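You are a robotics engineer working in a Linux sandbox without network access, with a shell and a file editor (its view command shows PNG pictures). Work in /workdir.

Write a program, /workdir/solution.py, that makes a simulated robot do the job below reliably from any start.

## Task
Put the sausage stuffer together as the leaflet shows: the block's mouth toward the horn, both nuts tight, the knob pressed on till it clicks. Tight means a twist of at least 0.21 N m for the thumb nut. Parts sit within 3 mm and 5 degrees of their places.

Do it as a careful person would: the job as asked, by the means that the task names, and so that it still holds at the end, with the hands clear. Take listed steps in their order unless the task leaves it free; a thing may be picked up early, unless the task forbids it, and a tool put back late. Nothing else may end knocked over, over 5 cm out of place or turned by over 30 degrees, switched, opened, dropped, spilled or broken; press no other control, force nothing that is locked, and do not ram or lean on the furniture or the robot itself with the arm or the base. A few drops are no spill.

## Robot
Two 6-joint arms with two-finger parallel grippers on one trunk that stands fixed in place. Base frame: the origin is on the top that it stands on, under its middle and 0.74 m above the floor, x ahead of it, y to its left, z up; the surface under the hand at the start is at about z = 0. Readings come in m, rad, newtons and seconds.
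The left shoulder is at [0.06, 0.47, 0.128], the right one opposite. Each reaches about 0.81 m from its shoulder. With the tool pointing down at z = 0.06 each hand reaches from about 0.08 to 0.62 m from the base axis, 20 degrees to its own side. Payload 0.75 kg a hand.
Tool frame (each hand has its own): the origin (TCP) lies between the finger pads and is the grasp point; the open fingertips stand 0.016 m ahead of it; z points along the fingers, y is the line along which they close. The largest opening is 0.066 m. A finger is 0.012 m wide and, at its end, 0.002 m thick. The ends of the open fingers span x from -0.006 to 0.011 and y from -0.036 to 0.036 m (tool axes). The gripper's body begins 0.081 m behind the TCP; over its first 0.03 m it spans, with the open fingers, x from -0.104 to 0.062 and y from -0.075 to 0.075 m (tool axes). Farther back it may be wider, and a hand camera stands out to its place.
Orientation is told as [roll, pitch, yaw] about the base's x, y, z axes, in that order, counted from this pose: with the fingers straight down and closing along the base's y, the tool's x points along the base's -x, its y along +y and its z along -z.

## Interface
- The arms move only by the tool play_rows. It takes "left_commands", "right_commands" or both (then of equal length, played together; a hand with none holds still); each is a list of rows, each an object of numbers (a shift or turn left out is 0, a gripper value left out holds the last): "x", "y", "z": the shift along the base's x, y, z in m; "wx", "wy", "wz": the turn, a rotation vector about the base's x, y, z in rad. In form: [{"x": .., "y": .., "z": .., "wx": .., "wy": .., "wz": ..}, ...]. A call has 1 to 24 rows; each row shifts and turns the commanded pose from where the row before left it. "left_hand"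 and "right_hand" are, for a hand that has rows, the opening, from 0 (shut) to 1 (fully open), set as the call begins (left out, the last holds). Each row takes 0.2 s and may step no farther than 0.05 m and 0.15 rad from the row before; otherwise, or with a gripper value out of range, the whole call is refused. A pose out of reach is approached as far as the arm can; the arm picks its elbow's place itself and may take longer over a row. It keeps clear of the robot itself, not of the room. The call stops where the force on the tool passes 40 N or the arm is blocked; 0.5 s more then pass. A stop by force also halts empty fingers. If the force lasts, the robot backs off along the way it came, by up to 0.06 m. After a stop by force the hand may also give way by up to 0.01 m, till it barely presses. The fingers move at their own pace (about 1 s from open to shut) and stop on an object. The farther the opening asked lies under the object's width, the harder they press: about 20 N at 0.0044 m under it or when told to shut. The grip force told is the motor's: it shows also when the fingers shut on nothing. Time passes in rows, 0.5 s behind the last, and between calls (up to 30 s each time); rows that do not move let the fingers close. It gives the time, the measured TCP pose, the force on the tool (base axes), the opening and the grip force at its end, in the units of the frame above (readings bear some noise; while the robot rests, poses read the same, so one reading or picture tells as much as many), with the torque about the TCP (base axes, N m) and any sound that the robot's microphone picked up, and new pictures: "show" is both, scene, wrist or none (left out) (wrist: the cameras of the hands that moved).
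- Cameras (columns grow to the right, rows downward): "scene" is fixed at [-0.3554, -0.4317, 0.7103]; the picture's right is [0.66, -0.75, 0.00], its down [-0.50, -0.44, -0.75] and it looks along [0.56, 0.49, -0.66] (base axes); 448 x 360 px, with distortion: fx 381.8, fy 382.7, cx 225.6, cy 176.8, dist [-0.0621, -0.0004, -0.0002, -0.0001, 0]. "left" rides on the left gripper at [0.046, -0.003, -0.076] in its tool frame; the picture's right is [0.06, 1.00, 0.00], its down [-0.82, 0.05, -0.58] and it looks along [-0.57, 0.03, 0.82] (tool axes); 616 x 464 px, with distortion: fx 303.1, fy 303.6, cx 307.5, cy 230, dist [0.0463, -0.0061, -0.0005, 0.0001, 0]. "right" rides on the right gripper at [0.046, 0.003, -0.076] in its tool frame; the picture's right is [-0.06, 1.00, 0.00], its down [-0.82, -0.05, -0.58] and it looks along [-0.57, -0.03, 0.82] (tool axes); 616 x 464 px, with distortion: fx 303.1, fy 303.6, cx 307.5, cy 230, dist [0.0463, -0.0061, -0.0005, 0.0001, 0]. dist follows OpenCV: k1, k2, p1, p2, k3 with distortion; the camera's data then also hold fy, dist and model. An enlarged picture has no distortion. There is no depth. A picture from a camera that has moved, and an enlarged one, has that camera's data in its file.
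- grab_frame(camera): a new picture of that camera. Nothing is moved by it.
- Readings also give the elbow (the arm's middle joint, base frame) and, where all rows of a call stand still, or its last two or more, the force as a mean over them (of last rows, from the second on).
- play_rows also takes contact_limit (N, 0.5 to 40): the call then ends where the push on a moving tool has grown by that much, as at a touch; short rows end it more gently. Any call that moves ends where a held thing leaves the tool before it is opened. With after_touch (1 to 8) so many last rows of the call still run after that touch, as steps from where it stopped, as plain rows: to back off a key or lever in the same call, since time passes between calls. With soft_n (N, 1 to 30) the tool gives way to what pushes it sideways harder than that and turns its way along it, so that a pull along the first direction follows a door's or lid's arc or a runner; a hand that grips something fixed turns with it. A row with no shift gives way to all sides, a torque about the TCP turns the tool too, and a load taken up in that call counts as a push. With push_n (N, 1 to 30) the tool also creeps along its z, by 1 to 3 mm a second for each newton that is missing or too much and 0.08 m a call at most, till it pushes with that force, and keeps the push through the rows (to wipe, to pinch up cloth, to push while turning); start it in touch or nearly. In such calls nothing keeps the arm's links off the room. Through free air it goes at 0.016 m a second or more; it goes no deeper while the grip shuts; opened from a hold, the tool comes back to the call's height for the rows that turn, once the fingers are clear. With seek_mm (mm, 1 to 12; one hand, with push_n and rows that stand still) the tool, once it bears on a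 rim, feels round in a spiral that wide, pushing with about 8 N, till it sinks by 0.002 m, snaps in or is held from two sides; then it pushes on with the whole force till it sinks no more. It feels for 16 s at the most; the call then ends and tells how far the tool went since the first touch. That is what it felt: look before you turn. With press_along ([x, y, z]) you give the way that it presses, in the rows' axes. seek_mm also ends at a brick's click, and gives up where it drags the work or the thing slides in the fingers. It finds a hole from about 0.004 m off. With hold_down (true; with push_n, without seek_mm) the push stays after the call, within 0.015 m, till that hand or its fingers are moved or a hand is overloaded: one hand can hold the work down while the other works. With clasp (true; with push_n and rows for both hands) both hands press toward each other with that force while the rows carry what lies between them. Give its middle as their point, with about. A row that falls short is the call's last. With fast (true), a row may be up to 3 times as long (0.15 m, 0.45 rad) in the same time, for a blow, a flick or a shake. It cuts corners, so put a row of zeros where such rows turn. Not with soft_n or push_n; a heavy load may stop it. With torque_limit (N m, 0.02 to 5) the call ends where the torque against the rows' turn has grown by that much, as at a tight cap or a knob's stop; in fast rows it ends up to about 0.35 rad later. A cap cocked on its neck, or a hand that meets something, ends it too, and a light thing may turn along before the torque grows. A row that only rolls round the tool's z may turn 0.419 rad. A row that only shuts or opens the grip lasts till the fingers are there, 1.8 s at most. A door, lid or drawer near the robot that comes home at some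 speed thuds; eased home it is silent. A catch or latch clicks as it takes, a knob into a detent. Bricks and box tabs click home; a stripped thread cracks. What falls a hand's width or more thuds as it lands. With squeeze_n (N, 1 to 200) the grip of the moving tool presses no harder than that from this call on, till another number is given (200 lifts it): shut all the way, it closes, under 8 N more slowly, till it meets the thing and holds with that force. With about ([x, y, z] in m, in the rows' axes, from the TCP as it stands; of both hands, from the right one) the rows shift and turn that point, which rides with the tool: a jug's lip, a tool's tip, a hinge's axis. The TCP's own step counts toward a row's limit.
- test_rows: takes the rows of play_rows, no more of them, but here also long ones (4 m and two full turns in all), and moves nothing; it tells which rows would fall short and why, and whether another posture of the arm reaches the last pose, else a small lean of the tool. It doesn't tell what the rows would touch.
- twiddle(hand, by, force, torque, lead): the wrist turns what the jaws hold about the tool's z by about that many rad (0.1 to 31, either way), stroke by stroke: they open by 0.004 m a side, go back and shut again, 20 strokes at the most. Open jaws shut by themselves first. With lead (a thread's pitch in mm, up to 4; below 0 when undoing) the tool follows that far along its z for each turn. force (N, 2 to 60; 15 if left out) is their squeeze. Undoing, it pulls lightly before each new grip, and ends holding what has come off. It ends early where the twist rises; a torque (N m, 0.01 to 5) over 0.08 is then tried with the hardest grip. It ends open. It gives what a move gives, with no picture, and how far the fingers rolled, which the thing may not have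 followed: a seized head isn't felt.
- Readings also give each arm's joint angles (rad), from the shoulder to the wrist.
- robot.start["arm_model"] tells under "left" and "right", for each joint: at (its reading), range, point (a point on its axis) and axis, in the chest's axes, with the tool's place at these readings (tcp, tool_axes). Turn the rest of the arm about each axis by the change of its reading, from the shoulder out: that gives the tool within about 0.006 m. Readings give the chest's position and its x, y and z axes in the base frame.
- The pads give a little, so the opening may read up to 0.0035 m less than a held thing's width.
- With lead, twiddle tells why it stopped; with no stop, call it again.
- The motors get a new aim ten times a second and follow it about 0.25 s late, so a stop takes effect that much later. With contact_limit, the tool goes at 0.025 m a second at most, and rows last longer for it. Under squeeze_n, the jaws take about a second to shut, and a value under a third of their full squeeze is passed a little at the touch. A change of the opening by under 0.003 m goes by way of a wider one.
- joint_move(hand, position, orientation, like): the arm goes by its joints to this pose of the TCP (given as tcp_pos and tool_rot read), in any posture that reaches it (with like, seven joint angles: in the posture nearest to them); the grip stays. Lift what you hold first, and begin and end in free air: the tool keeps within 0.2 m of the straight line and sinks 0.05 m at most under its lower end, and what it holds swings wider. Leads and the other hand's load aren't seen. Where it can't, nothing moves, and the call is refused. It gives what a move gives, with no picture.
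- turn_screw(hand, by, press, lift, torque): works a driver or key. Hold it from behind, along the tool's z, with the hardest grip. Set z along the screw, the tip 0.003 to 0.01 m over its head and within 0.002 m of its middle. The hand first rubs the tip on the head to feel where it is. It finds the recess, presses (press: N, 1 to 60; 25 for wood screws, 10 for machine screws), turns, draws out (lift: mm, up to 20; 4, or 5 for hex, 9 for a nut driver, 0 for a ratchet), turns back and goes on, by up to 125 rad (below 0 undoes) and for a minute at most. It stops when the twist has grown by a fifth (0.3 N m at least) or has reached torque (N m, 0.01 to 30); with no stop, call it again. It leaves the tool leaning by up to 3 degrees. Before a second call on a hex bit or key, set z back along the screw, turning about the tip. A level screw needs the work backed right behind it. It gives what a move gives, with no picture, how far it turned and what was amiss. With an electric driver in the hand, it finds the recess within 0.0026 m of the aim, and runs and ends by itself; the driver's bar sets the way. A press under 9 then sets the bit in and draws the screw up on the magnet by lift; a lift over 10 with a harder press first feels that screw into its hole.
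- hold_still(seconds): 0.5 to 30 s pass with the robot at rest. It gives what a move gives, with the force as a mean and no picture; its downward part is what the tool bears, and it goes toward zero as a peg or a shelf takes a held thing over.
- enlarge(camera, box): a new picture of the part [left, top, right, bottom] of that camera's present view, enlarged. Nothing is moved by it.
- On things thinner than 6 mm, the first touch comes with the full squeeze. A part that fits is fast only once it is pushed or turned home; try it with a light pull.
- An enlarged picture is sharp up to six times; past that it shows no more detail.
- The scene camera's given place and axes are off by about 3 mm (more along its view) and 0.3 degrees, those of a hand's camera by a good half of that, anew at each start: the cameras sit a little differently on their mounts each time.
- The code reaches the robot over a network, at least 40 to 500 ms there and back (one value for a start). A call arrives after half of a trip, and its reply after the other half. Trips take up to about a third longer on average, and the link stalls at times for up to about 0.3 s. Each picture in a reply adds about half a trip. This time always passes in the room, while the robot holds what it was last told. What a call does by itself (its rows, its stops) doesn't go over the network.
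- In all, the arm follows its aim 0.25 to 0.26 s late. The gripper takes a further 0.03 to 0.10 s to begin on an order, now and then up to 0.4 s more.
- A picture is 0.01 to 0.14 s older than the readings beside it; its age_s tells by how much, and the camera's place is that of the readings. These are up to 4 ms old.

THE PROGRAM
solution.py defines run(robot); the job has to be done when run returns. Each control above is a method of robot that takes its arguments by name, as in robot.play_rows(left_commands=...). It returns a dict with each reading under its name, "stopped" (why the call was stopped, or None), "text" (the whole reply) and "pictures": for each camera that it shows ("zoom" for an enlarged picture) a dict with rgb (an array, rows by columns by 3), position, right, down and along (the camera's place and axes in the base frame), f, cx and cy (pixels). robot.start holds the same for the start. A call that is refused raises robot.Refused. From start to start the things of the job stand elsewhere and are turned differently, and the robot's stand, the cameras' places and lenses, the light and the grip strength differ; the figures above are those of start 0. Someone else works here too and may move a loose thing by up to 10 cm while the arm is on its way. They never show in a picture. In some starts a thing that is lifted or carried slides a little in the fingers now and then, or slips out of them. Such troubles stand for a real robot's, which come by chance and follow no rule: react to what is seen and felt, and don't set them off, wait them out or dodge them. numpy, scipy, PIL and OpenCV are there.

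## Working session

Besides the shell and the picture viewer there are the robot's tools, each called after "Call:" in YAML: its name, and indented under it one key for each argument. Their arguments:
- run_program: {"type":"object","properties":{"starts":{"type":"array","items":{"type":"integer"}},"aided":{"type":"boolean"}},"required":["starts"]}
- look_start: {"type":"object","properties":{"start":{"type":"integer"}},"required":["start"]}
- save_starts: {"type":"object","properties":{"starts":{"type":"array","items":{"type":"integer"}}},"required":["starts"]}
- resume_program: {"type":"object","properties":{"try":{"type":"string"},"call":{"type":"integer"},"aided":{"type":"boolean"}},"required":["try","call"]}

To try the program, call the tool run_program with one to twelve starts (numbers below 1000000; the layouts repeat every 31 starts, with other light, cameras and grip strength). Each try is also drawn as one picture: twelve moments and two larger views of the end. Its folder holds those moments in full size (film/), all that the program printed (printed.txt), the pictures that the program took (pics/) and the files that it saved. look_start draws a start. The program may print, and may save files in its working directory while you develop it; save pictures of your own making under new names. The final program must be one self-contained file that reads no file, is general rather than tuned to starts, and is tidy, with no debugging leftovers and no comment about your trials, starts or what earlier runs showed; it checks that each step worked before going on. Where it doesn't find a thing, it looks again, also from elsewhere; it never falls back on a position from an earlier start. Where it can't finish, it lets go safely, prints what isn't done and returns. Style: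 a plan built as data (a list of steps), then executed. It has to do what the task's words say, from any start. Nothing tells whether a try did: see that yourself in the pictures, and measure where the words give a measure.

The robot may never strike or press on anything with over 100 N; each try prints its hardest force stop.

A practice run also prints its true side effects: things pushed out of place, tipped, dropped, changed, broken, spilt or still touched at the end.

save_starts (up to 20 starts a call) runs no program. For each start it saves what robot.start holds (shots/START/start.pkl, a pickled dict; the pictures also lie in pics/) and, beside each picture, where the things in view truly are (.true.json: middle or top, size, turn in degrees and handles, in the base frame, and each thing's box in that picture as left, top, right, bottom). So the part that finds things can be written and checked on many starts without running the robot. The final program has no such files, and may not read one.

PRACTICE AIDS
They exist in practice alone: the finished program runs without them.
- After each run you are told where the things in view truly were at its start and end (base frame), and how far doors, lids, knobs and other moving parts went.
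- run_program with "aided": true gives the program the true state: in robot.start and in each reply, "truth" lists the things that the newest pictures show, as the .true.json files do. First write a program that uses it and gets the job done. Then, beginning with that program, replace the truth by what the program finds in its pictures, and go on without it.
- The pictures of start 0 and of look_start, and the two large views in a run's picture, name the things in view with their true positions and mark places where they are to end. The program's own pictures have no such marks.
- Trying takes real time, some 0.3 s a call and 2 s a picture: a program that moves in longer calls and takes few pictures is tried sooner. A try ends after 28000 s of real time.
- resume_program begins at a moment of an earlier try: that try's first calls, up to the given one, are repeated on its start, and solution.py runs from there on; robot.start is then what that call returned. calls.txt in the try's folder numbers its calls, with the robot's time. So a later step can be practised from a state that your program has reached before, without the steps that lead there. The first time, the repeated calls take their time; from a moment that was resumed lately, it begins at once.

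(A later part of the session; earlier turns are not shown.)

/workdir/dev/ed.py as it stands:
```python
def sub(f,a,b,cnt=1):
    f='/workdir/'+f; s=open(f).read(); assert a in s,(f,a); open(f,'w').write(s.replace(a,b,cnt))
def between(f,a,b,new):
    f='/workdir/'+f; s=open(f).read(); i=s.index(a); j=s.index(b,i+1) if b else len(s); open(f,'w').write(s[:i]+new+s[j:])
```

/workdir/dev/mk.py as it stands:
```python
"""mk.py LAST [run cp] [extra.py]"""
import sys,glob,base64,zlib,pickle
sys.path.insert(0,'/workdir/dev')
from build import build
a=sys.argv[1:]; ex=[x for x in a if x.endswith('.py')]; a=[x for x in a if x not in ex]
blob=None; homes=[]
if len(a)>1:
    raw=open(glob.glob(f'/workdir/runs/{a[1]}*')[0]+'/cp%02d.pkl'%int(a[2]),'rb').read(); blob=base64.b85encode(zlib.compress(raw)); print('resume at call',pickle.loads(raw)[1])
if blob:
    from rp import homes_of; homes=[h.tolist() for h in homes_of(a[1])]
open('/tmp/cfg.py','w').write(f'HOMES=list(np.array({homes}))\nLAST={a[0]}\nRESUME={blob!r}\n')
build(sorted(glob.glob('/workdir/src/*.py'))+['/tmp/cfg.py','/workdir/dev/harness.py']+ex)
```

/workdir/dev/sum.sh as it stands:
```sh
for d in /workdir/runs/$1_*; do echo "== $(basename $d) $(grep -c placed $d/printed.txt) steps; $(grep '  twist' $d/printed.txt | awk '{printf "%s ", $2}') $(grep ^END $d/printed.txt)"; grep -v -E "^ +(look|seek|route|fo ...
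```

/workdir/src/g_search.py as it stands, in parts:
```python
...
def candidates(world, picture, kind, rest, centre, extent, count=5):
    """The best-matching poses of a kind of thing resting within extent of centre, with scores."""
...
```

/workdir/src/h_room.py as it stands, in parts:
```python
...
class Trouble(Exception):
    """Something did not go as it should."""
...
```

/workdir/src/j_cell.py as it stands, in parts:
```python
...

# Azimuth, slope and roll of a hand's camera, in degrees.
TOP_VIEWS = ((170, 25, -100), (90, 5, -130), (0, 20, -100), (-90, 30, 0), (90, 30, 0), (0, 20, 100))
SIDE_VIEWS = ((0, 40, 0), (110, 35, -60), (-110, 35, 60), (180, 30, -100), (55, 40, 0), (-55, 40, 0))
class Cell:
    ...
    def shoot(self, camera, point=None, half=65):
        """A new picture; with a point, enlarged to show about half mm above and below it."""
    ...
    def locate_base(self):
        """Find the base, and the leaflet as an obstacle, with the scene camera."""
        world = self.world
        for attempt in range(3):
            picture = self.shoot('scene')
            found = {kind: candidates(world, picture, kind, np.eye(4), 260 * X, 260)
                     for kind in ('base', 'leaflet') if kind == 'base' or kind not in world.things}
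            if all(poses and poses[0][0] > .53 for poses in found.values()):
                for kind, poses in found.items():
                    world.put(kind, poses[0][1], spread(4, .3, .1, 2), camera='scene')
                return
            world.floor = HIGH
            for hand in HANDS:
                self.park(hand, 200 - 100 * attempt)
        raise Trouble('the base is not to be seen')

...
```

```bash
cd /workdir/dev && python3 - <<'E'
from ed import *
sub('src/j_cell.py','''            picture = self.shoot('scene')
            found = {kind: candidates(world, picture, kind, np.eye(4), 260 * X, 260)
                     for kind in ('base', 'leaflet') if kind == 'base' or kind not in world.things}
            if all(poses and poses[0][0] > .53 for poses in found.values()):
''','''            picture, least = self.shoot('scene', AHEAD, 350), dict(base=.53, leaflet=.62 - .06 * attempt)
            found = {kind: candidates(world, picture, kind, np.eye(4), AHEAD, 260)
                     for kind in least if kind == 'base' or kind not in world.things}
            if all(poses and poses[0][0] > least[kind] for kind, poses in found.items()):
''')
sub('src/j_cell.py','''raise Trouble('the base is not to be seen')''','''raise Trouble('the base or the leaflet is not to be seen')''')
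sub('src/j_cell.py','''# Azimuth, slope and roll of a hand's camera, in degrees.
''','''# The middle of the space that both hands reach.
AHEAD = np.array([250., 0, 80])
# Azimuth, slope and roll of a hand's camera, in degrees.
''')
E
sed -n 140,420p ../src/k_job.py
```

```text
        pictures = [self.shoot(camera, apply(self.world.pose('base'), 135 * Z), 140) for camera in self.lenses]
        self.world.observe(pictures)
        for step in {step.name: step for step in self.plan if step.seat}.values():
            if not self.in_place(step) or share_of(pictures, [step.name], unseen=1) < .3:
                raise Trouble(f'the {step.name} is not seen in its place')

    # Picking up and putting down

    def spots(self, step, tip, headings):
        """The roomiest poses for a part on the boards and off their pegs, tipped by an angle and
        turned by some degrees from how it was laid out."""
        def room(T):
            skin = apply(T, shape.skin)
            return (norm(skin[:, None] - pegs).min() > 9) * min(
                other.distance(apply(inverse(U), skin)).min() for name, other, U in bodies if name != step.name)

        shape, bodies = SHAPES[kind_of(step.name)], self.world.bodies()
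        pegs = [apply(T, 6 * Z) for name, T in self.homes.items() if kind_of(name) in PEGGED]
        places = [T[:3, 3] for name, T in self.homes.items()
                  if LOOKS[kind_of(name)].height == BOARD and self.nearest(T[:3, 3]) == step.hand]
        turns = np.array([turned(Z, bearing(self.homes[step.name][:3, 0]) + heading * DEG)
                          @ turned(X, tip * DEG) @ turned(Z, roll * DEG)
                          for heading in headings for roll in range(0, 360, 90 if tip and shape.period else 360)])
        goals = np.vstack([pose((a + b) / 2) @ turns @ pose(-shape.middle)
                           for a, b in itertools.combinations_with_replacement(places, 2)])
        goals = lifted(goals, BOARD - lowest(shape, goals))
        gaps = np.array([room(T) for T in goals])
        return goals[np.argsort(-gaps)[:min(3 * len(turns) + 4, np.sum(gaps > 8))]]

    def choose(self, step):
        """The grasps for a part. At a rising penalty, it is held in an unusual way, or it is first
        stood up at a free spot, or laid on its side there."""
        world, name = self.world, step.name
        seats, poses = lifted(self.place(step.seat), step.slides), equivalents(kind_of(name), world.pose(name))
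        around = range(0, 360, 45)
        if poses[0][2, 2] > .9:
            detours = [(150, self.spots(step, 0, [0]))]
        else:
            lying = self.spots(step, 90, around)
            detours = [(70, self.spots(step, 0, around if SHAPES[kind_of(name)].period else [0])),
                       (120, lying[lying[:, :3, 2] @ poses[0][:3, 2] < .3])]
        ways = [(0, seats, poses[0])] + [(*way, T) for way in [(40, seats)] + detours for T in poses]
        least, chosen = np.inf, None
        for penalty, goals, T in ways:
            if penalty < least and len(goals):
                top = (self.place(step.gates[0]) if goals is seats else goals[0])[2, 3] + self.HOVER
                cost, grasps = choose_grasps(world, step.hand, name, T, goals, top, penalty > 0, self.tried)
                if cost < min(200, least - penalty):
                    world.put(name, T, np.zeros(6))
                    least, chosen = cost + penalty, grasps if goals is seats else [
                        grasp._replace(spot=goals[grasp.goal] @ turned(Z, grasp.spin)) for grasp in grasps]
        if not chosen:
            raise NoRoom(f'the {step.hand} hand has no room to handle the {name}')
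        return chosen

    def approach(self, step):
        """Bring the open fingers in front of a part for a grasp that the arm can reach; gives that grasp."""
        arm = self.arms[step.hand]
        for _ in range(8):
            self.grasps = self.choose(step)
            self.tried.append(self.world.pose(step.name) @ self.grasps[0].tool)
            with contextlib.suppress(NoRoom):
                arm.travel(backed(self.tried[-1], 40), self.grasps[0].opening)
                if arm.can_reach(backed(self.tried[-1], -2)):
                    return self.grasps[0]
        raise NoRoom(f'the {step.hand} hand does not get at the {step.name}')

    def pick(self, step):
        """See that the loose things are where they were, and pick a part up."""
        world, arm, name = self.world, self.arms[step.hand], step.name
        grip = GRIPS[kind_of(name)]
        self.check_loose(self.shoot('scene'), Fit(.2, 10))
        self.find()
        self.watch(OTHER[step.hand])
        world.floor = floor_under(world.things[name].shape, world.pose(name))
        grasp = self.approach(step)
        self.confirm(step.hand, name, 2)
        arm.slide(world.pose(name) @ grasp.tool)
        self.confirm(step.hand, name, .7)
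        arm.settle(world.pose(name) @ grasp.tool, tolerance=.8, tries=3)
        T = world.pose(name)
        arm.grip(0)
        world.things[name].least_width = max(grip.width - 6, .3 * grip.width)
        if not world.things[name].least_width < arm.width < grip.width + 3:
            raise Trouble(f'the fingers missed the {name}')
        world.put(name, T, spread(.8, .5, 1, 1), step.hand)
        arm.slide(lifted(arm.pose, 24), 8)
        picture = self.shoot(step.hand)
        world.seek([picture], name, spread(1.5, 1.5, 3, 2), arm.pose[:3, 3])
        world.observe([picture])
        self.draw_out(step)

    def draw_out(self, step):
        """If the held part is on the stuffer, lift it straight up over its first gate."""
        arm, T = self.arms[step.hand], self.world.pose(step.name)
        way = (self.place(step.gates[0]) - T)[:3, 3]
        if norm(way[:2]) < 20 and T[2, 2] > .9:
            arm.slide(lifted(arm.pose, way[2] + self.HOVER), 8)

    def holding_at(self, hand, T):
        """The tool pose that brings what the hand holds to pose T."""
        return T @ inverse(self.world.pose(self.world.held(hand))) @ self.world.pose(hand)

    def let_go(self, hand):
        arm, name = self.arms[hand], self.world.held(hand)
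        arm.relax()
        self.world.put(name, self.world.pose(name), spread(.5, .5, .5, .5))
        arm.grip(GRIPS[kind_of(name)].width + 12)
        arm.slide(backed(arm.pose, 35))

    def set_down(self, hand, T):
        """Put the held part on the table with the tool at pose T; it is to be looked for anew."""
        name = self.world.held(hand)
        self.arms[hand].travel(lifted(T, 20))
        self.arms[hand].slide(T, 6)
        self.let_go(hand)
        self.world.lose(name, fallen=True)

    # Fitting

    def hover(self, hand, T, tolerance=.6):
        arm = self.arms[hand]
        origin = apply(inverse(arm.pose), self.world.pose(self.world.held(hand))[:3, 3])
        arm.settle(self.holding_at(hand, T), origin, tolerance)

    def lower(self, hand, T, push=6):
        """Lower the held part toward pose T in short steps; gives how far above it came to rest."""
        def above():
            return self.world.pose(name)[2, 3] - T[2, 3]

        name, least = self.world.held(hand), 0
        while (height := above()) > 2:
            depth = max(min(height, 9), least)
            self.arms[hand].nudge(self.holding_at(hand, lifted(T, height - depth)), 2, free=False)
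            stuck = above() > height - 1
            if stuck and depth >= push:
                break
            least = depth + 3 if stuck else 0
        return above()

    def enter(self, step, gate):
        """Pass a gate. Where the part lands on the rim, turn it a little to and fro, and then try
        the likeliest place not yet tried."""
        world, hand, name = self.world, step.hand, step.name
        turns = turned(Z, np.array([0, 2, -2] if SHAPES[kind_of(name)].period else [0]) * DEG)
        offsets = np.array(list(itertools.product(np.arange(-5, 5.1, .5), np.arange(-5, 5.1, .5), [0])))
        belief = np.exp(-.5 * (norm(offsets) / 1.2) ** 2) + .03 * np.exp(-.5 * (norm(offsets) / 3.5) ** 2)
        for attempt in range(9):
            if attempt % 3 == 2:
                self.hover(hand, lifted(self.place(gate, self.grasp.spin), 6), 2)
                self.inspect(hand, name, self.place(gate)[:3, 3], spread(1.5, 2, 2, 1))
            T = self.place(gate, self.grasp.spin)
            trial = pose(offsets[belief.argmax()]) @ T
            self.hover(hand, lifted(trial, 3))
            if any(self.lower(hand, lifted(trial, -6) @ turn) < 3 for turn in turns):
                return
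            missed = (world.pose(name)[:3, 3] - T[:3, 3]) * [1, 1, 0]
            belief *= 1 - .8 * np.exp(-(norm(offsets - missed) / 1.5) ** 4)
        raise Trouble(f'the {name} does not go in')

    def carry(self, step):
        """Take the held part over its first gate or its spot, in the best turn to which there is a
        way, and measure it there; tells whether that worked."""
        hand, name = step.hand, step.name
        self.check_base()
        self.watch(OTHER[hand])
        for grasp in self.grasps:
            goal = self.place(step.gates[0], grasp.spin) if grasp.spot is None else grasp.spot
            with contextlib.suppress(NoRoom):
                self.arms[hand].travel(self.holding_at(hand, lifted(goal, self.HOVER)))
                self.grasp = grasp
                return any(self.inspect(hand, name, goal[:3, 3] + 15 * Z, scale * spread(2, 3, 3, 2)) > .5
                           for scale in (1, 2, 4))
        return False

    def bring(self, step):
        """Get a part over its first gate, putting it down for a new grasp as often as need be."""
        for _ in range(5):
            if not self.world.held(step.hand):
                self.pick(step)
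            if not self.carry(step):
                self.set_down(step.hand, self.tried[-1])
            elif self.grasp.spot is not None:
                self.set_down(step.hand, self.holding_at(step.hand, self.grasp.spot))
            else:
                return
        raise Trouble(f'no grasp on the {step.name} serves')

    def insert(self, step):
        """Lower the held part through its gates, and work it down to its seat or to where it is
        to slide home."""
        spin, slide = self.grasp.spin, step.slides[self.grasp.goal]
        for gate in step.gates:
            if gate != step.gates[0]:
                self.lower(step.hand, lifted(self.place(gate, spin), 4), 11)
            self.enter(step, gate)
        beyond = 0 if slide else 4
        for wiggle in (0 * X, X, -X, Y, -Y):
            seat = pose(1.5 * wiggle + (slide - beyond) * Z) @ self.place(step.seat, spin)
            if self.lower(step.hand, seat, 6 + 5 * norm(wiggle)) < beyond + 2.5:
                break
            self.inspect(step.hand, step.name, self.world.middle(step.name), spread(.5, 2, 1, 1))

    def release(self, step):
        """Let go of a part, and see that it sits in its place."""
        world, name = self.world, step.name
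        self.let_go(step.hand)
        T = world.pose(name)
        world.put(name, lifted(T, self.place(step.seat)[2, 3] - T[2, 3]), np.zeros(6), 'base')
        for scale in (1, 3):
            seen = self.inspect(step.hand, name, world.middle(name), scale * spread(1, 1, 1, 1)) > .4
            if seen and self.in_place(step):
                return
        if not seen:
            world.lose(name, fallen=True)
        raise Trouble(f'the {name} is not in its place')

    def fit(self, step):
        if self.world.held(step.hand) or not self.in_place(step):
            self.bring(step)
            self.insert(step)
            self.release(step)

    def press(self, step):
        """Fit a part and push on it, ever harder, till it clicks."""
        arm = self.arms[step.hand]
        if 'snap' in arm.heard and not self.world.held(step.hand) and self.in_place(step):
            return
        self.bring(step)
        arm.heard = ''
        self.enter(step, step.gates[0])
        self.lower(step.hand, self.place(step.seat, self.grasp.spin))
        for depth in range(5, 30, 3):
            arm.nudge(lifted(arm.pose, -depth), 2, free=False)
            if 'snap' in arm.heard:
                return self.release(step)
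        raise Trouble(f'the {step.name} does not click')

    # Tightening

    def on_nut(self, step):
        """The tool pose on a nut's axis with the wrist wound back."""
        q = self.world.angles_for(step.hand, pose(self.world.pose(step.name)[:3, 3] + 20 * Z) @ DOWN)
        return self.world.tool(step.hand, np.r_[q[:5], -self.world.chains[step.hand].side * self.STROKE])

    def nut_gap(self, step):
        """Measure how far a nut stands above its seat."""
        for sigma, wide in ((spread(.3, 1, 1, 1), False), (spread(1, 4, 1, 1), True)):
            if self.inspect(step.hand, step.name, self.world.middle(step.name), sigma, wide) > .4:
                return self.world.pose(step.name)[2, 3] - self.place(step.seat)[2, 3]
        raise Trouble(f'the {step.name} is not seen on its post')

    def straddle(self, step):
        """Bring the open fingers down around a nut."""
        arm = self.arms[step.hand]
        self.check_base()
        arm.travel(lifted(self.on_nut(step), 30), self.STRADDLE)
        self.nut_gap(step)
        arm.slide(self.on_nut(step))

    @contextlib.contextmanager
    def gripping(self, step):
        """Hold a nut with a grip centred by eye; gives its height above the seat."""
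        arm, gap = self.arms[step.hand], self.nut_gap(step)
        arm.settle(self.on_nut(step), 12 * Z, .7)
        arm.relax()
        arm.grip(0)
        yield gap
        arm.relax()
        arm.grip(self.STRADDLE)

    def run_down(self, step):
        """Screw a nut down by strokes of the wrist till it resists."""
        world, arm = self.world, self.arms[step.hand]
        for _ in range(16):
            with self.gripping(step) as gap:
                snug = not arm.roll(self.STROKE, .4 if gap > 2.5 else .14, torque_limit=.12)
            if snug:
                return
            world.put(step.name, lifted(world.pose(step.name), -self.PITCH * self.STROKE / np.pi), np.zeros(6), 'base')
            if not arm.roll(-self.STROKE, torque_limit=.25):
```

```bash
cd /workdir && sed -n 420,520p src/k_job.py; python3 dev/mk.py 15
```

```text
            if not arm.roll(-self.STROKE, torque_limit=.25):
                raise Trouble('the open fingers met something')
        raise Trouble(f'the {step.name} does not come down')

    def tighten(self, step):
        """Run a nut down, and lock it from a new grip with a measured twist."""
        arm = self.arms[step.hand]
        self.watch(OTHER[step.hand])
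        self.straddle(step)
        self.run_down(step)
        arm.slide(backed(arm.pose, 35))
        self.straddle(step)
        with self.gripping(step):
            twist = arm.twist(self.TWIST)
        arm.slide(backed(arm.pose, 35))
        self.check_base()
        if twist < self.ENOUGH_TWIST or self.nut_gap(step) > 2:
            raise Trouble(f'the {step.name} is not tight on the bar')

    # Troubles

    def get_clear(self, step):
        """Draw the working hand back, with what it holds, from where a trouble left it."""
        world, arm = self.world, self.arms[step.hand]
        arm.relax()
        if world.held(step.hand):
            return self.draw_out(step)
        arm.grip(max(arm.width, GRIPS[kind_of(step.name)].width + 12))
        if Room(world, step.hand).gaps(arm.pose[None], 20).min() < 20:
            arm.slide(backed(arm.pose, 30))

    def look_on_stuffer(self, step):
        """See whether a part that was lost over the stuffer has dropped to its seat or onto a gate."""
        world, name = self.world, step.name
        for mark in (step.seat, *step.gates):
            world.put(name, self.place(mark), np.zeros(6), 'base', 'scene')
            if self.inspect(step.hand, name, world.middle(name), spread(2, 3, 3, 2)) > .65:
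                del world.missing[name]
                return
            del world.things[name]

    def recover(self, step):
        """Get clear after a trouble, and find again what has gone missing."""
        with contextlib.suppress(Trouble):
            self.get_clear(step)
        self.watching = None
        self.check_base()
        if step.name in self.world.missing:
            self.look_on_stuffer(step)
        self.find()

    def perform(self, step):
        """Try a step several times, with the other hand if one has no room; tells whether it is done."""
        self.tried, hand = [], step.hand
        for attempt in range(6):
            try:
                if attempt and hand:
                    self.recover(step)
                step = step._replace(hand=hand)
                getattr(self, step.action)(step)
                return True
            except (Trouble, self.robot.Refused) as trouble:
                print(f'{step.action} {step.name}: {trouble}')
                if hand and isinstance(trouble, NoRoom) and not self.world.held(hand):
                    hand = OTHER[hand]
        self.give_up(step)
        return False

    def give_up(self, step):
        """Put back what is in the hand, and take both hands away."""
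        for hand in HANDS:
            with contextlib.suppress(Trouble, self.robot.Refused):
                if hand == step.hand:
                    self.get_clear(step)
                    if self.world.held(hand):
                        self.set_down(hand, self.tried[-1])
                self.park(hand)


def run(robot):
    job = Job(robot, PLAN)
    for index, step in enumerate(PLAN):
        if not job.perform(step):
            print('Not done: ' + '; '.join(f'{rest.action} {rest.name}' for rest in PLAN[index:]))
            return
    print('The stuffer is put together.')
2459 lines
```

Call:
run_program:
  starts: [163,484,498,539,437,407]

```text
start 163: the program ran to its end; ended at 988 s after 669 calls; force stops 0; side effects: none; picture: runs/034_start163/film.png
truly, at the start (base frame, m): stuffer base middle [0.162, 0.017, 0.1], turned -97.0 degrees; outlet block middle [0.075, 0.215, 0.031], turned 0.0 degrees; stuffing horn middle [0.057, -0.231, 0.027], turned -1.0 degrees; stuffer barrel middle [0.202, 0.325, 0.06], turned -90.0 degrees; plunger middle [0.202, 0.215, 0.098], turned -90.0 degrees; barrel lid middle [0.08, 0.325, 0.023], turned -90.0 degrees; spacer sleeve middle [0.236, -0.165, 0.04], turned -91.0 degrees; spacer sleeve middle [0.234, -0.23, 0.04], turned -91.0 degrees; cross bar middle [0.113, -0.238, 0.024], turned -91.0 degrees; guide bush middle [0.233, -0.3, 0.021], turned -91.0 degrees; thumb nut middle [0.176, -0.164, 0.019], turned 89.0 degrees; thumb nut middle [0.174, -0.229, 0.019], turned 89.0 degrees; palm knob middle [0.17, -0.299, 0.031], turned 89.0 degrees; sausage stuffer leaflet middle [0.4, 0.126, 0.133], turned -93.0 degrees; fittings board middle [0.149, -0.239, 0.014], turned -91.0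 degrees; blue dish cloth middle [0.331, -0.522, 0.019], its own corners [[0.221, -0.568, 0.006], [0.315, -0.485, 0.001], [0.454, -0.451, 0.001], [0.329, -0.576, 0.001]], 34% lying open
truly, at the end (base frame, m): stuffer base middle [0.162, 0.017, 0.1], turned -97.0 degrees; outlet block middle [0.181, 0.014, 0.037], turned -97.0 degrees; stuffing horn middle [0.115, 0.023, 0.035], turned -97.0 degrees; stuffer barrel middle [0.181, 0.014, 0.1], turned -109.0 degrees; plunger middle [0.182, 0.015, 0.146], turned -98.0 degrees; barrel lid middle [0.182, 0.014, 0.157], turned -82.0 degrees; spacer sleeve middle [0.189, 0.078, 0.14], turned -79.0 degrees; spacer sleeve middle [0.172, -0.049, 0.14], turned -68.0 degrees; cross bar middle [0.181, 0.015, 0.177], turned -98.0 degrees; guide bush middle [0.182, 0.014, 0.184], turned -42.0 degrees; thumb nut middle [0.172, -0.049, 0.192], turned 73.0 degrees; thumb nut middle [0.189, 0.078, 0.192], turned 91.0 degrees; palm knob middle [0.182, 0.015, 0.239], turned 112.0 degrees; fittings board middle [0.15, -0.24, 0.014], turned -91.0 degrees; barrel board middle [0.14, 0.27, 0.005], turned -90.0 degrees; sausage stuffer leaflet middle [0.4, 0.126, 0.133], turned -93.0 degrees

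start 484: the program ran to its end; ended at 1011 s after 674 calls; force stops 0; side effects: none; picture: runs/034_start484/film.png
truly, at the start (base frame, m): stuffer base middle [0.207, 0.038, 0.1], turned -107.0 degrees; outlet block middle [0.078, 0.22, 0.031], turned 1.0 degrees; stuffing horn middle [0.059, -0.23, 0.027], turned 3.0 degrees; stuffer barrel middle [0.202, 0.333, 0.06], turned -89.0 degrees; plunger middle [0.205, 0.223, 0.098], turned -89.0 degrees; barrel lid middle [0.081, 0.33, 0.023], turned -89.0 degrees; spacer sleeve middle [0.232, -0.154, 0.04], turned -87.0 degrees; spacer sleeve middle [0.235, -0.219, 0.04], turned -87.0 degrees; cross bar middle [0.115, -0.234, 0.024], turned -87.0 degrees; guide bush middle [0.238, -0.289, 0.021], turned -87.0 degrees; thumb nut middle [0.172, -0.157, 0.019], turned 93.0 degrees; thumb nut middle [0.175, -0.222, 0.019], turned 93.0 degrees; palm knob middle [0.176, -0.292, 0.031], turned 93.0 degrees; sausage stuffer leaflet middle [0.424, 0.073, 0.133], turned -89.0 degrees; fittings board middle [0.151, -0.233, 0.014], turned -87.0 degrees; barrel board middle [0.142, 0.276, 0.005], turned -89.0 degrees
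truly, at the end (base frame, m): stuffer base middle [0.207, 0.039, 0.1], turned -107.0 degrees; outlet block middle [0.225, 0.034, 0.037], turned -107.0 degrees; stuffing horn middle [0.162, 0.053, 0.035], turned -107.0 degrees; stuffer barrel middle [0.225, 0.033, 0.1], turned -122.0 degrees; plunger middle [0.225, 0.034, 0.146], turned -91.0 degrees; barrel lid middle [0.225, 0.034, 0.157], turned -136.0 degrees; spacer sleeve middle [0.243, 0.095, 0.14], turned -121.0 degrees; spacer sleeve middle [0.207, -0.028, 0.14], turned -71.0 degrees; cross bar middle [0.225, 0.035, 0.177], turned -107.0 degrees; guide bush middle [0.225, 0.034, 0.184], turned -45.0 degrees; thumb nut middle [0.244, 0.095, 0.192], turned 38.0 degrees; thumb nut middle [0.207, -0.028, 0.192], turned 27.0 degrees; palm knob middle [0.225, 0.034, 0.239], turned 105.0 degrees; sausage stuffer leaflet middle [0.424, 0.073, 0.133], turned -89.0 degrees; barrel board middle [0.142, 0.276, 0.005], turned -89.0 degrees; fittings board middle [0.15, -0.234, 0.014], turned -87.0 degrees

start 498: the program ran to its end; ended at 1127 s after 714 calls; force stops 0; side effects: stuffer horn is still touched; picture: runs/034_start498/film.png
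truly, at the start (base frame, m): stuffer base middle [0.139, -0.002, 0.1], turned -85.0 degrees; outlet block middle [0.075, 0.215, 0.031], turned 0.0 degrees; stuffing horn middle [0.06, -0.219, 0.027], turned -2.0 degrees; stuffer barrel middle [0.202, 0.325, 0.06], turned -90.0 degrees; plunger middle [0.202, 0.215, 0.098], turned -90.0 degrees; barrel lid middle [0.08, 0.325, 0.023], turned -90.0 degrees; spacer sleeve middle [0.24, -0.158, 0.04], turned -92.0 degrees; spacer sleeve middle [0.237, -0.223, 0.04], turned -92.0 degrees; cross bar middle [0.115, -0.228, 0.024], turned -92.0 degrees; guide bush middle [0.234, -0.293, 0.021], turned -92.0 degrees; thumb nut middle [0.18, -0.156, 0.019], turned 88.0 degrees; thumb nut middle [0.177, -0.22, 0.019], turned 88.0 degrees; palm knob middle [0.171, -0.29, 0.031], turned 88.0 degrees; red napkin middle [0.351, 0.56, 0.013], its own corners [[0.419, 0.544, 0.001], [0.426, 0.624, 0.011], [0.249, 0.539, 0.001], [0.358, 0.46, 0.002]], 35% lying open; fittings board middle [0.151, -0.229, 0.014], turned -92.0 degrees; sausage stuffer leaflet middle [0.408, 0.006, 0.133], turned -94.0 degrees
truly, at the end (base frame, m): stuffer base middle [0.139, -0.002, 0.1], turned -85.0 degrees; outlet block middle [0.158, 0.0, 0.037], turned -85.0 degrees; stuffing horn middle [0.093, -0.005, 0.035], turned 94.0 degrees; stuffer barrel middle [0.159, -0.001, 0.1], turned -132.0 degrees; plunger middle [0.159, 0.0, 0.146], turned -100.0 degrees; barrel lid middle [0.159, 0.0, 0.157], turned 35.0 degrees; spacer sleeve middle [0.153, 0.064, 0.14], turned 123.0 degrees; spacer sleeve middle [0.163, -0.064, 0.14], turned -71.0 degrees; cross bar middle [0.158, 0.0, 0.177], turned -86.0 degrees; guide bush middle [0.159, -0.001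, 0.184], turned 140.0 degrees; thumb nut middle [0.153, 0.064, 0.192], turned 52.0 degrees; thumb nut middle [0.163, -0.064, 0.192], turned 51.0 degrees; palm knob middle [0.159, 0.0, 0.239], turned 108.0 degrees; fittings board middle [0.151, -0.229, 0.014], turned -92.0 degrees; sausage stuffer leaflet middle [0.408, 0.006, 0.133], turned -94.0 degrees; barrel board middle [0.14, 0.27, 0.005], turned -90.0 degrees

start 539: the program ran to its end; ended at 1055 s after 665 calls; force stops 0; side effects: none; picture: runs/034_start539/film.png
truly, at the start (base frame, m): stuffer base middle [0.16, 0.027, 0.1], turned -70.0 degrees; outlet block middle [0.075, 0.215, 0.031], turned 0.0 degrees; stuffing horn middle [0.073, -0.214, 0.027], turned -6.0 degrees; stuffer barrel middle [0.202, 0.325, 0.06], turned -90.0 degrees; plunger middle [0.202, 0.215, 0.098], turned -90.0 degrees; barrel lid middle [0.08, 0.325, 0.023], turned -90.0 degrees; spacer sleeve middle [0.256, -0.165, 0.04], turned -96.0 degrees; spacer sleeve middle [0.249, -0.229, 0.04], turned -96.0 degrees; cross bar middle [0.128, -0.226, 0.024], turned -96.0 degrees; guide bush middle [0.242, -0.299, 0.021], turned -96.0 degrees; thumb nut middle [0.196, -0.158, 0.019], turned 84.0 degrees; thumb nut middle [0.189, -0.223, 0.019], turned 84.0 degrees; palm knob middle [0.179, -0.292, 0.031], turned 84.0 degrees; sausage stuffer leaflet middle [0.411, 0.037, 0.133], turned -89.0 degrees; fittings board middle [0.163, -0.23, 0.014], turned -96.0 degrees; blue dish cloth middle [0.331, -0.522, 0.019], its own corners [[0.221, -0.568, 0.006], [0.315, -0.485, 0.001], [0.454, -0.451, 0.001], [0.329, -0.576, 0.001]], 34% lying open
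truly, at the end (base frame, m): stuffer base middle [0.16, 0.027, 0.1], turned -70.0 degrees; outlet block middle [0.177, 0.033, 0.037], turned -70.0 degrees; stuffing horn middle [0.114, 0.011, 0.035], turned -70.0 degrees; stuffer barrel middle [0.178, 0.033, 0.1], turned -131.0 degrees; plunger middle [0.178, 0.033, 0.146], turned -99.0 degrees; barrel lid middle [0.178, 0.033, 0.157], turned -84.0 degrees; spacer sleeve middle [0.155, 0.094, 0.14], turned 135.0 degrees; spacer sleeve middle [0.199, -0.026, 0.14], turned -76.0 degrees; cross bar middle [0.177, 0.034, 0.177], turned -70.0 degrees; guide bush middle [0.177, 0.033, 0.184], turned -24.0 degrees; thumb nut middle [0.155, 0.094, 0.192], turned 22.0 degrees; thumb nut middle [0.199, -0.026, 0.192], turned 5.0 degrees; palm knob middle [0.178, 0.033, 0.239], turned 103.0 degrees; sausage stuffer leaflet middle [0.411, 0.037, 0.133], turned -89.0 degrees; fittings board middle [0.163, -0.23, 0.014], turned -96.0 degrees; barrel board middle [0.14, 0.27, 0.005], turned -90.0 degrees

start 437: the program ran to its end; ended at 917 s after 672 calls; force stops 0; side effects: none; picture: runs/034_start437/film.png
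truly, at the start (base frame, m): stuffer base middle [0.199, 0.034, 0.1], turned -102.0 degrees; outlet block middle [0.075, 0.215, 0.031], turned 0.0 degrees; stuffing horn middle [0.061, -0.196, 0.027], turned -11.0 degrees; stuffer barrel middle [0.202, 0.325, 0.06], turned -90.0 degrees; plunger middle [0.202, 0.215, 0.098], turned -90.0 degrees; barrel lid middle [0.08, 0.325, 0.023], turned -90.0 degrees; spacer sleeve middle [0.248, -0.162, 0.04], turned -101.0 degrees; spacer sleeve middle [0.236, -0.226, 0.04], turned -101.0 degrees; cross bar middle [0.115, -0.213, 0.024], turned -101.0 degrees; guide bush middle [0.223, -0.295, 0.021], turned -101.0 degrees; thumb nut middle [0.189, -0.151, 0.019], turned 79.0 degrees; thumb nut middle [0.177, -0.215, 0.019], turned 79.0 degrees; palm knob middle [0.161, -0.283, 0.031], turned 79.0 degrees; sausage stuffer leaflet middle [0.423, -0.036, 0.133], turned -88.0 degrees; fittings board middle [0.15, -0.22, 0.014], turned -101.0 degrees; barrel board middle [0.14, 0.27, 0.005], turned -90.0 degrees
truly, at the end (base frame, m): stuffer base middle [0.199, 0.034, 0.1], turned -102.0 degrees; outlet block middle [0.217, 0.03, 0.037], turned -102.0 degrees; stuffing horn middle [0.152, 0.044, 0.035], turned -102.0 degrees; stuffer barrel middle [0.216, 0.031, 0.1], turned -99.0 degrees; plunger middle [0.216, 0.03, 0.146], turned -102.0 degrees; barrel lid middle [0.217, 0.031, 0.157], turned -86.0 degrees; spacer sleeve middle [0.23, 0.092, 0.14], turned -61.0 degrees; spacer sleeve middle [0.203, -0.033, 0.14], turned -83.0 degrees; cross bar middle [0.217, 0.031, 0.177], turned -103.0 degrees; guide bush middle [0.217, 0.03, 0.184], turned -57.0 degrees; thumb nut middle [0.23, 0.092, 0.192], turned 32.0 degrees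; thumb nut middle [0.203, -0.033, 0.192], turned 30.0 degrees; palm knob middle [0.216, 0.03, 0.239], turned 97.0 degrees; sausage stuffer leaflet middle [0.423, -0.036, 0.133], turned -88.0 degrees; fittings board middle [0.15, -0.219, 0.014], turned -101.0 degrees; barrel board middle [0.14, 0.27, 0.005], turned -90.0 degrees

start 407: the program ran to its end; ended at 1044 s after 698 calls; force stops 0; side effects: none; picture: runs/034_start407/film.png
truly, at the start (base frame, m): stuffer base middle [0.171, 0.001, 0.1], turned -87.0 degrees; outlet block middle [0.075, 0.215, 0.031], turned 0.0 degrees; stuffing horn middle [0.071, -0.233, 0.027], turned 2.0 degrees; stuffer barrel middle [0.202, 0.325, 0.06], turned -90.0 degrees; plunger middle [0.202, 0.215, 0.098], turned -90.0 degrees; barrel lid middle [0.08, 0.325, 0.023], turned -90.0 degrees; spacer sleeve middle [0.245, -0.157, 0.04], turned -88.0 degrees; spacer sleeve middle [0.248, -0.222, 0.04], turned -88.0 degrees; cross bar middle [0.127, -0.237, 0.024], turned -88.0 degrees; guide bush middle [0.251, -0.292, 0.021], turned -88.0 degrees; thumb nut middle [0.185, -0.159, 0.019], turned 92.0 degrees; thumb nut middle [0.188, -0.224, 0.019], turned 92.0 degrees; palm knob middle [0.188, -0.294, 0.031], turned 92.0 degrees; sausage stuffer leaflet middle [0.42, -0.005, 0.133], turned -85.0 degrees; fittings board middle [0.163, -0.235, 0.014], turned -88.0 degrees; barrel board middle [0.14, 0.27, 0.005], turned -90.0 degrees
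truly, at the end (base frame, m): stuffer base middle [0.171, 0.001, 0.1], turned -87.0 degrees; outlet block middle [0.19, 0.002, 0.037], turned -88.0 degrees; stuffing horn middle [0.124, 0.0, 0.035], turned -87.0 degrees; stuffer barrel middle [0.19, 0.002, 0.1], turned -118.0 degrees; plunger middle [0.189, 0.003, 0.146], turned -102.0 degrees; barrel lid middle [0.19, 0.003, 0.157], turned 153.0 degrees; spacer sleeve middle [0.186, 0.066, 0.14], turned 109.0 degrees; spacer sleeve middle [0.193, -0.062, 0.14], turned -68.0 degrees; cross bar middle [0.19, 0.003, 0.177], turned -88.0 degrees; guide bush middle [0.189, 0.003, 0.184], turned -42.0 degrees; thumb nut middle [0.187, 0.066, 0.192], turned 71.0 degrees; thumb nut middle [0.193, -0.062, 0.192], turned 27.0 degrees; palm knob middle [0.189, 0.003, 0.239], turned 110.0 degrees; sausage stuffer leaflet middle [0.42, -0.005, 0.133], turned -85.0 degrees; fittings board middle [0.163, -0.235, 0.014], turned -88.0 degrees; barrel board middle [0.14, 0.27, 0.005], turned -90.0 degrees
```

```bash
cd /workdir; bash dev/sum.sh 034 200 14; grep -n "STEP" runs/034_start498/printed.txt | head -20; ls runs/034_start498/film
```

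```text
== 034_start163 14 steps; 0.34 0.35  END t 985.0 cpu 254
== 034_start407 14 steps; 0.42 0.44  END t 1040.6 cpu 279
== 034_start437 14 steps; 0.41 0.38  END t 915.0 cpu 253
== 034_start484 14 steps; 0.37 0.38  END t 1007.5 cpu 272
== 034_start498 14 steps; 0.38 0.39  END t 1123.7 cpu 302
      ! 90 play_rows ['stopped in row 8 (right hand): the held thing left the tool; the commanded pose is now the measured one'] 
fit horn: the horn has slipped out of the fingers
    identify True horn [-0.0 -0.0 1.0 57.8 -96.4 18.9]
== 034_start539 14 steps; 0.44 0.39  END t 1051.6 cpu 268
1:STEP -1 survey table
51:STEP 0 fit block
96:STEP 1 fit horn
178:STEP 2 fit barrel
214:STEP 3 fit plunger
258:STEP 4 fit lid
306:STEP 5 fit sleeve 1
351:STEP 6 fit sleeve 2
395:STEP 7 fit bar
438:STEP 8 fit bush
488:STEP 9 fit nut 1
524:STEP 10 tighten nut 1
591:STEP 11 fit nut 2
626:STEP 12 tighten nut 2
691:STEP 13 press knob
728:STEP 14 review stuffer
00_0s.png
01_60s.png
02_95s.png
03_157s.png
04_222s.png
05_325s.png
06_430s.png
07_589s.png
08_675s.png
09_839s.png
10_966s.png
11_1127s.png
```

View /workdir/runs/034_start498/film.png

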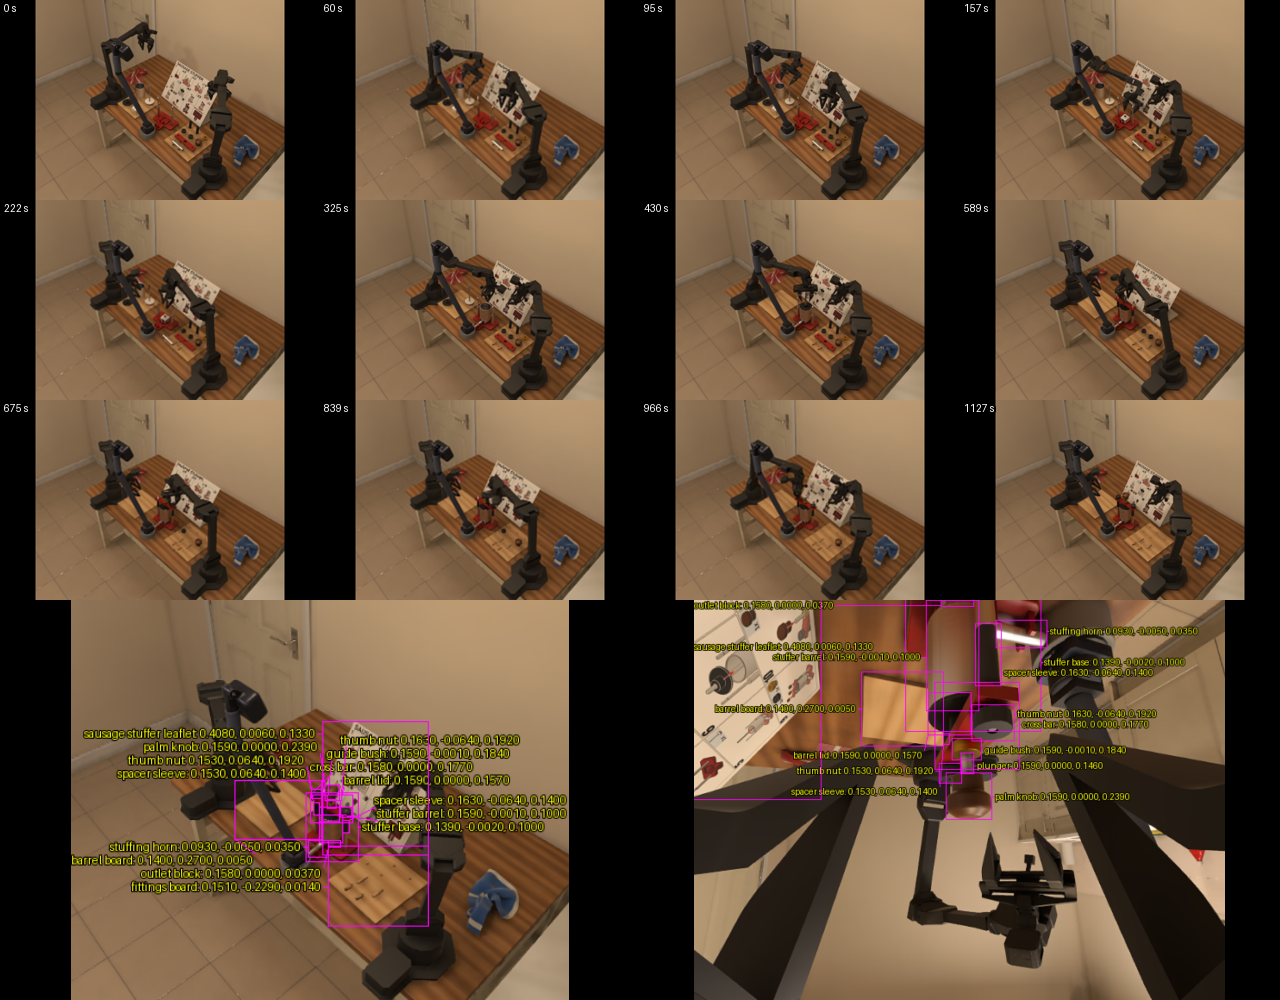

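```bash
cd /workdir && sed -n 96,178p runs/034_start498/printed.txt | cut -c1-200; ls runs/034_start498 | grep "^ov" | tr '\n' ' ' | cut -c1-1500; sed -n '/^def horn_shape/,/^def barrel/p' src/c_parts.py
```

```text
STEP 1 fit horn
    look 77 s base 65/76 block 82/15 barrel 40/35 horn 30/19
    route left 70 gap 15.3 to [41.5 114.5 270.0] cpu 0.6
      follow 79 err [0.3 -0.3 -1.2 -0.1 -0.2 -0.3] w 65.9
    look 80 l base 79/224 block 95/52
    grasp tilt 0 [0.0 -33.0 -1.0] open 36 goal 0  right tries 0 cpu 0
    route right 37 gap 22.0 to [63.5 -207.0 75.7] cpu 0.1
      follow 81 err [0.4 0.9 1.7 0.1 0.0 0.1] w 35.9
    seek horn 0.78 [-0.6 0.1 -0.1 -0.0 -0.0 0.6]
    look 83 r base 82/113 block 88/31
      follow 84 err [0.2 -0.0 -0.1 -0.0 -0.1 -0.0] w 35.9
    seek horn 0.83 [0.1 0.1 -0.0 0.0 -0.0 -0.0]
    look 85 r base 75/71 block 5/5
      grip 86 0 16.400000000000002 26.3
      follow 87 err [-0.5 -0.0 -0.0 0.0 0.1 0.0] w 16.4
    seek horn 0.88 [0.0 0.1 1.1 4.0 -0.2 -0.4]
    look 88 r base 74/67 horn 73/98
    look 89 s base 87/247 block 99/25 barrel 43/22
    route right 37 gap 6.4 to [105.4 -5.6 83.7] cpu 2.4
      ! 90 play_rows ['stopped in row 8 (right hand): the held thing left the tool; the commanded pose is now the measured one'] 
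fit horn: the horn has slipped out of the fingers
      grip 92 29 28.9 0.1
      follow 93 err [-0.8 -0.7 0.8 0.5 0.0 0.5] w 28.9
    look 94 s base 87/203 block 24/4
    seek horn 0.17 [0.0 0.0 0.0 0.0 0.0 0.0]
    look 97 rls base 91/186,94/299,91/168 block 81/59,94/130,1/4 horn 12/27,16/47,21/51
    seek horn 0.04 [0.0 0.0 0.0 0.0 0.0 0.0]
    look 100 rls base 91/174,95/273,90/174 block 83/60,92/127,41/6 horn 29/46,15/122,23/51
    seek horn 0.1 [0.0 0.0 0.0 0.0 0.0 0.0]
    look 103 rls base 91/166,94/281,89/171 block 82/59,94/128,23/4 horn 18/43,10/100,26/57
    route right 35 gap -86.4 to [91.8 -74.7 260.7] cpu 1.9
      follow 105 err [-1.0 -2.5 -0.6 -0.2 -0.6 0.9] w 65.9
    look 107 r base 86/168 block 99/32
    identify False horn [-0.1 -0.0 1.0 -24.0 -402.6 21.9]
    route right 33 gap 22.0 to [58.3 -213.1 251.4] cpu 0.0
      follow 110 err [-0.8 -0.0 0.5 -0.2 -0.1 -0.2] w 65.9
    look 111 r base 95/26 horn 87/221[0.2 -0.9 -0.0 -0.7 0.1 -0.1]
    identify True horn [-0.0 -0.0 1.0 57.8 -96.4 18.9]
    look 112 s base 68/53 block 81/12 barrel 46/19 horn 25/18
    route left 2 gap 22.0 to [41.5 114.2 270.1] cpu 0.0
      follow 113 err [-0.1 0.5 1.6 -0.3 0.1 -0.3] w 65.9
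    look 114 l base 78/222 block 95/52
    grasp tilt 0 [0.0 -33.0 -1.0] open 36 goal 0  right tries 1 cpu 0
    route right 26 gap 21.5 to [55.3 -128.3 67.3] cpu 0.1
      follow 115 err [0.7 -0.4 0.2 -0.0 -0.1 0.0] w 35.9
    seek horn 0.86 [0.1 -0.2 0.1 1.3 -0.1 0.5]
    look 117 r base 84/106 nut 2 27/18
      follow 118 err [0.3 0.5 0.3 0.0 0.1 0.1] w 35.9
    seek horn 0.83 [-0.1 -0.4 0.4 -0.0 0.0 -0.0]
    look 119 r base 74/109
      nudge 120 z 26.8 err [0.4 -0.8 -0.8] F [-0.7 -0.2 -6.0] w 35.9
      grip 121 0 16.400000000000002 25.7
      follow 122 err [0.2 0.5 -0.8 -0.0 -0.0 0.1] w 16.4
    seek horn 0.9 [0.7 -0.4 1.6 5.1 -0.3 -1.0]
    look 123 r base 90/50 horn 68/96
    look 124 s base 79/127 block 99/1 barrel 49/22
    route right 28 gap 6.9 to [105.9 -5.8 85.1] cpu 1.8
      follow 125 err [-0.8 0.3 -0.1 0.1 -0.3 0.3] w 16.4
    seek horn 0.72 [0.1 -0.1 -1.7 -0.6 6.0 0.2]
    look 128 rls base 90/73,89/270,90/279 block 99/30,80/99,78/50 horn 92/93,97/76,83/59[-0.1 0.3 -0.0 0.0 0.6 0.3]
      nudge 129 z 75.6 err [-2.4 1.2 1.3] F [1.6 15.7 -1.2] w 16.4
      nudge 130 z 74.4 err [0.8 -0.3 0.1] F [0.6 16.9 -1.9] w 16.4
      nudge 131 z 74.3 err [0.5 1.4 -0.1] F [0.9 8.2 -0.3] w 16.4
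      nudge 132 z 74.2 err [0.5 0.9 -0.2] F [1.3 12.3 -3.0] w 16.4
      nudge 133 z 74.4 err [0.3 0.6 0.0] F [0.8 11.8 -1.5] w 16.4
      push  134 z 65.3 err [0.2 -1.0 -0.2] F [-0.6 2.5 4.3] w 16.4
    lowered, left -0.2
    lowered, left 1.8
      nudge 135 z 62.1 err [-0.3 0.4 -0.3] F [-2.6 -12.2 -0.6] w 16.4
      push  136 z 54.5 err [0.7 -0.3 1.2] F [0.6 2.1 5.7] w 16.4
    lowered, left 1.3
      push  137 z 49.1 err [0.9 -0.2 3.5] F [0.7 -7.0 3.1] w 16.4
      push  138 z 43.0 err [1.0 0.4 2.8] F [1.1 2.5 8.6] w 16.4
      push  139 z 42.3 err [0.9 0.6 4.0] F [-0.3 -1.2 10.0] w 16.4
      push  140 z 41.9 err [0.9 0.8 7.3] F [0.4 2.8 17.1] w 16.4
    lowered, left 3.7
      grip 142 29 29.3 0.0
      follow 143 err [0.3 -0.3 -0.3 0.0 0.0 -0.1] w 29.3
    seek horn 0.76 [0.5 0.4 0.2 0.0 -0.4 0.4]
    look 146 rls base 82/144,96/89,89/257 block 96/71,52/40,53/25 horn 89/128,97/20,81/57
  placed horn [-0.8 -22.4 34.0]
CHECKPOINT 2 call 146 t 272.4 cpu 118
STEP 2 fit barrel
ov0005s.jpg ov0006l.jpg ov0008s.jpg ov0009l.jpg ov0011s.jpg ov0012l.jpg ov0017s.jpg ov0018r.jpg ov0020s.jpg ov0021r.jpg ov0023s.jpg ov0024r.jpg ov0027l.jpg ov0028l.jpg ov0029l.jpg ov0030l.jpg ov0031l.jpg ov0033r.jpg ov0034r.jpg ov0035r.jpg ov0036r.jpg ov0037r.jpg ov0038r.jpg ov0039r.jpg ov0040r.jpg ov0041r.jpg ov0042s.jpg ov0044r.jpg ov0047l.jpg ov0049l.jpg ov0054l.jpg ov0055s.jpg ov0059l.jpg ov0059r.jpg ov0059s.jpg ov0076l.jpg ov0076r.jpg ov0076s.jpg ov0077s.jpg ov0080l.jpg ov0083r.jpg ov0085r.jpg ov0088r.jpg ov0089s.jpg ov0094s.jpg ov0097l.jpg ov0097r.jpg ov0097s.jpg ov0100l.jpg ov0100r.jpg ov0100s.jpg ov0103l.jpg ov0103r.jpg ov0103s.jpg ov0107r.jpg ov0111r.jpg ov0112s.jpg ov0114l.jpg ov0117r.jpg ov0119r.jpg ov0123r.jpg ov0124s.jpg ov0128l.jpg ov0128r.jpg ov0128s.jpg ov0146l.jpg ov0146r.jpg ov0146s.jpg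 ov0147s.jpg ov0149r.jpg ov0152l.jpg ov0154l.jpg ov0158l.jpg ov0159s.jpg ov0163l.jpg ov0163r.jpg ov0163s.jpg ov0174l.jpg ov0174r.jpg ov0174s.jpg ov0175s.jpg ov0178l.jpg ov0180l.jpg ov0184l.jpg ov0185s.jpg ov0189l.jpg ov0189r.jpg ov0189s.jpg ov0211l.jpg ov0211r.jpg ov0211s.jpg ov0212s.jpg ov0215l.jpg ov0217l.jpg ov0221l.jpg ov0222s.jpg ov0226l.jpg ov0226r.jpg ov0226s.jpg ov0250l.jpg ov0250r.jpg ov0250s.jpg ov0251s.jpg ov0253l.jpg ov0256r.jpg ov0258r.jpg ov0262r.jpg ov0263s.jpg ov0267l.jpg ov0267r.jpg ov0267s.jpg ov0287l.jpg ov0287r.jpg ov0287s.jpg ov0288s.jpg ov0291r.jpg ov0293r.jpg ov0297r.jpg ov0298s.jpg ov0302l.jpg ov0302r.jpg ov0302s.jpg ov0324l.jpg ov0324r.jpg ov0324s.jpg 
def horn_shape():
    """The frame lies in the middle of the flange's face; the tube points to -y."""
    upright = Shape()
    upright.drum(13.4, 0, 4.1, ANY, crease=True)
    profile = [(9.5, 4.1), (9.5, 20), (8, 45), (8, 85)]
    for start, end in zip(profile, profile[1:]):
        upright.flanks(AXIS, start, end, ANY)
    upright.ring(AXIS, 8, 85, (0, 1), (1, 0), ANY, crease=True)
    shape = Shape(2 * np.pi)
    shape.spindle = Y
    shape.include(upright, turned(X, np.pi / 2))
    for piece in ([(13.4, 0), (13.4, 4.1)], profile[:3], profile[2:]):
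        shape.bodies.append(Hull([(radius * np.cos(angle), -y, radius * np.sin(angle))
                                  for radius, y in piece for angle in np.arange(12) * 30 * DEG]))
    return shape


def barrel_shape():
```

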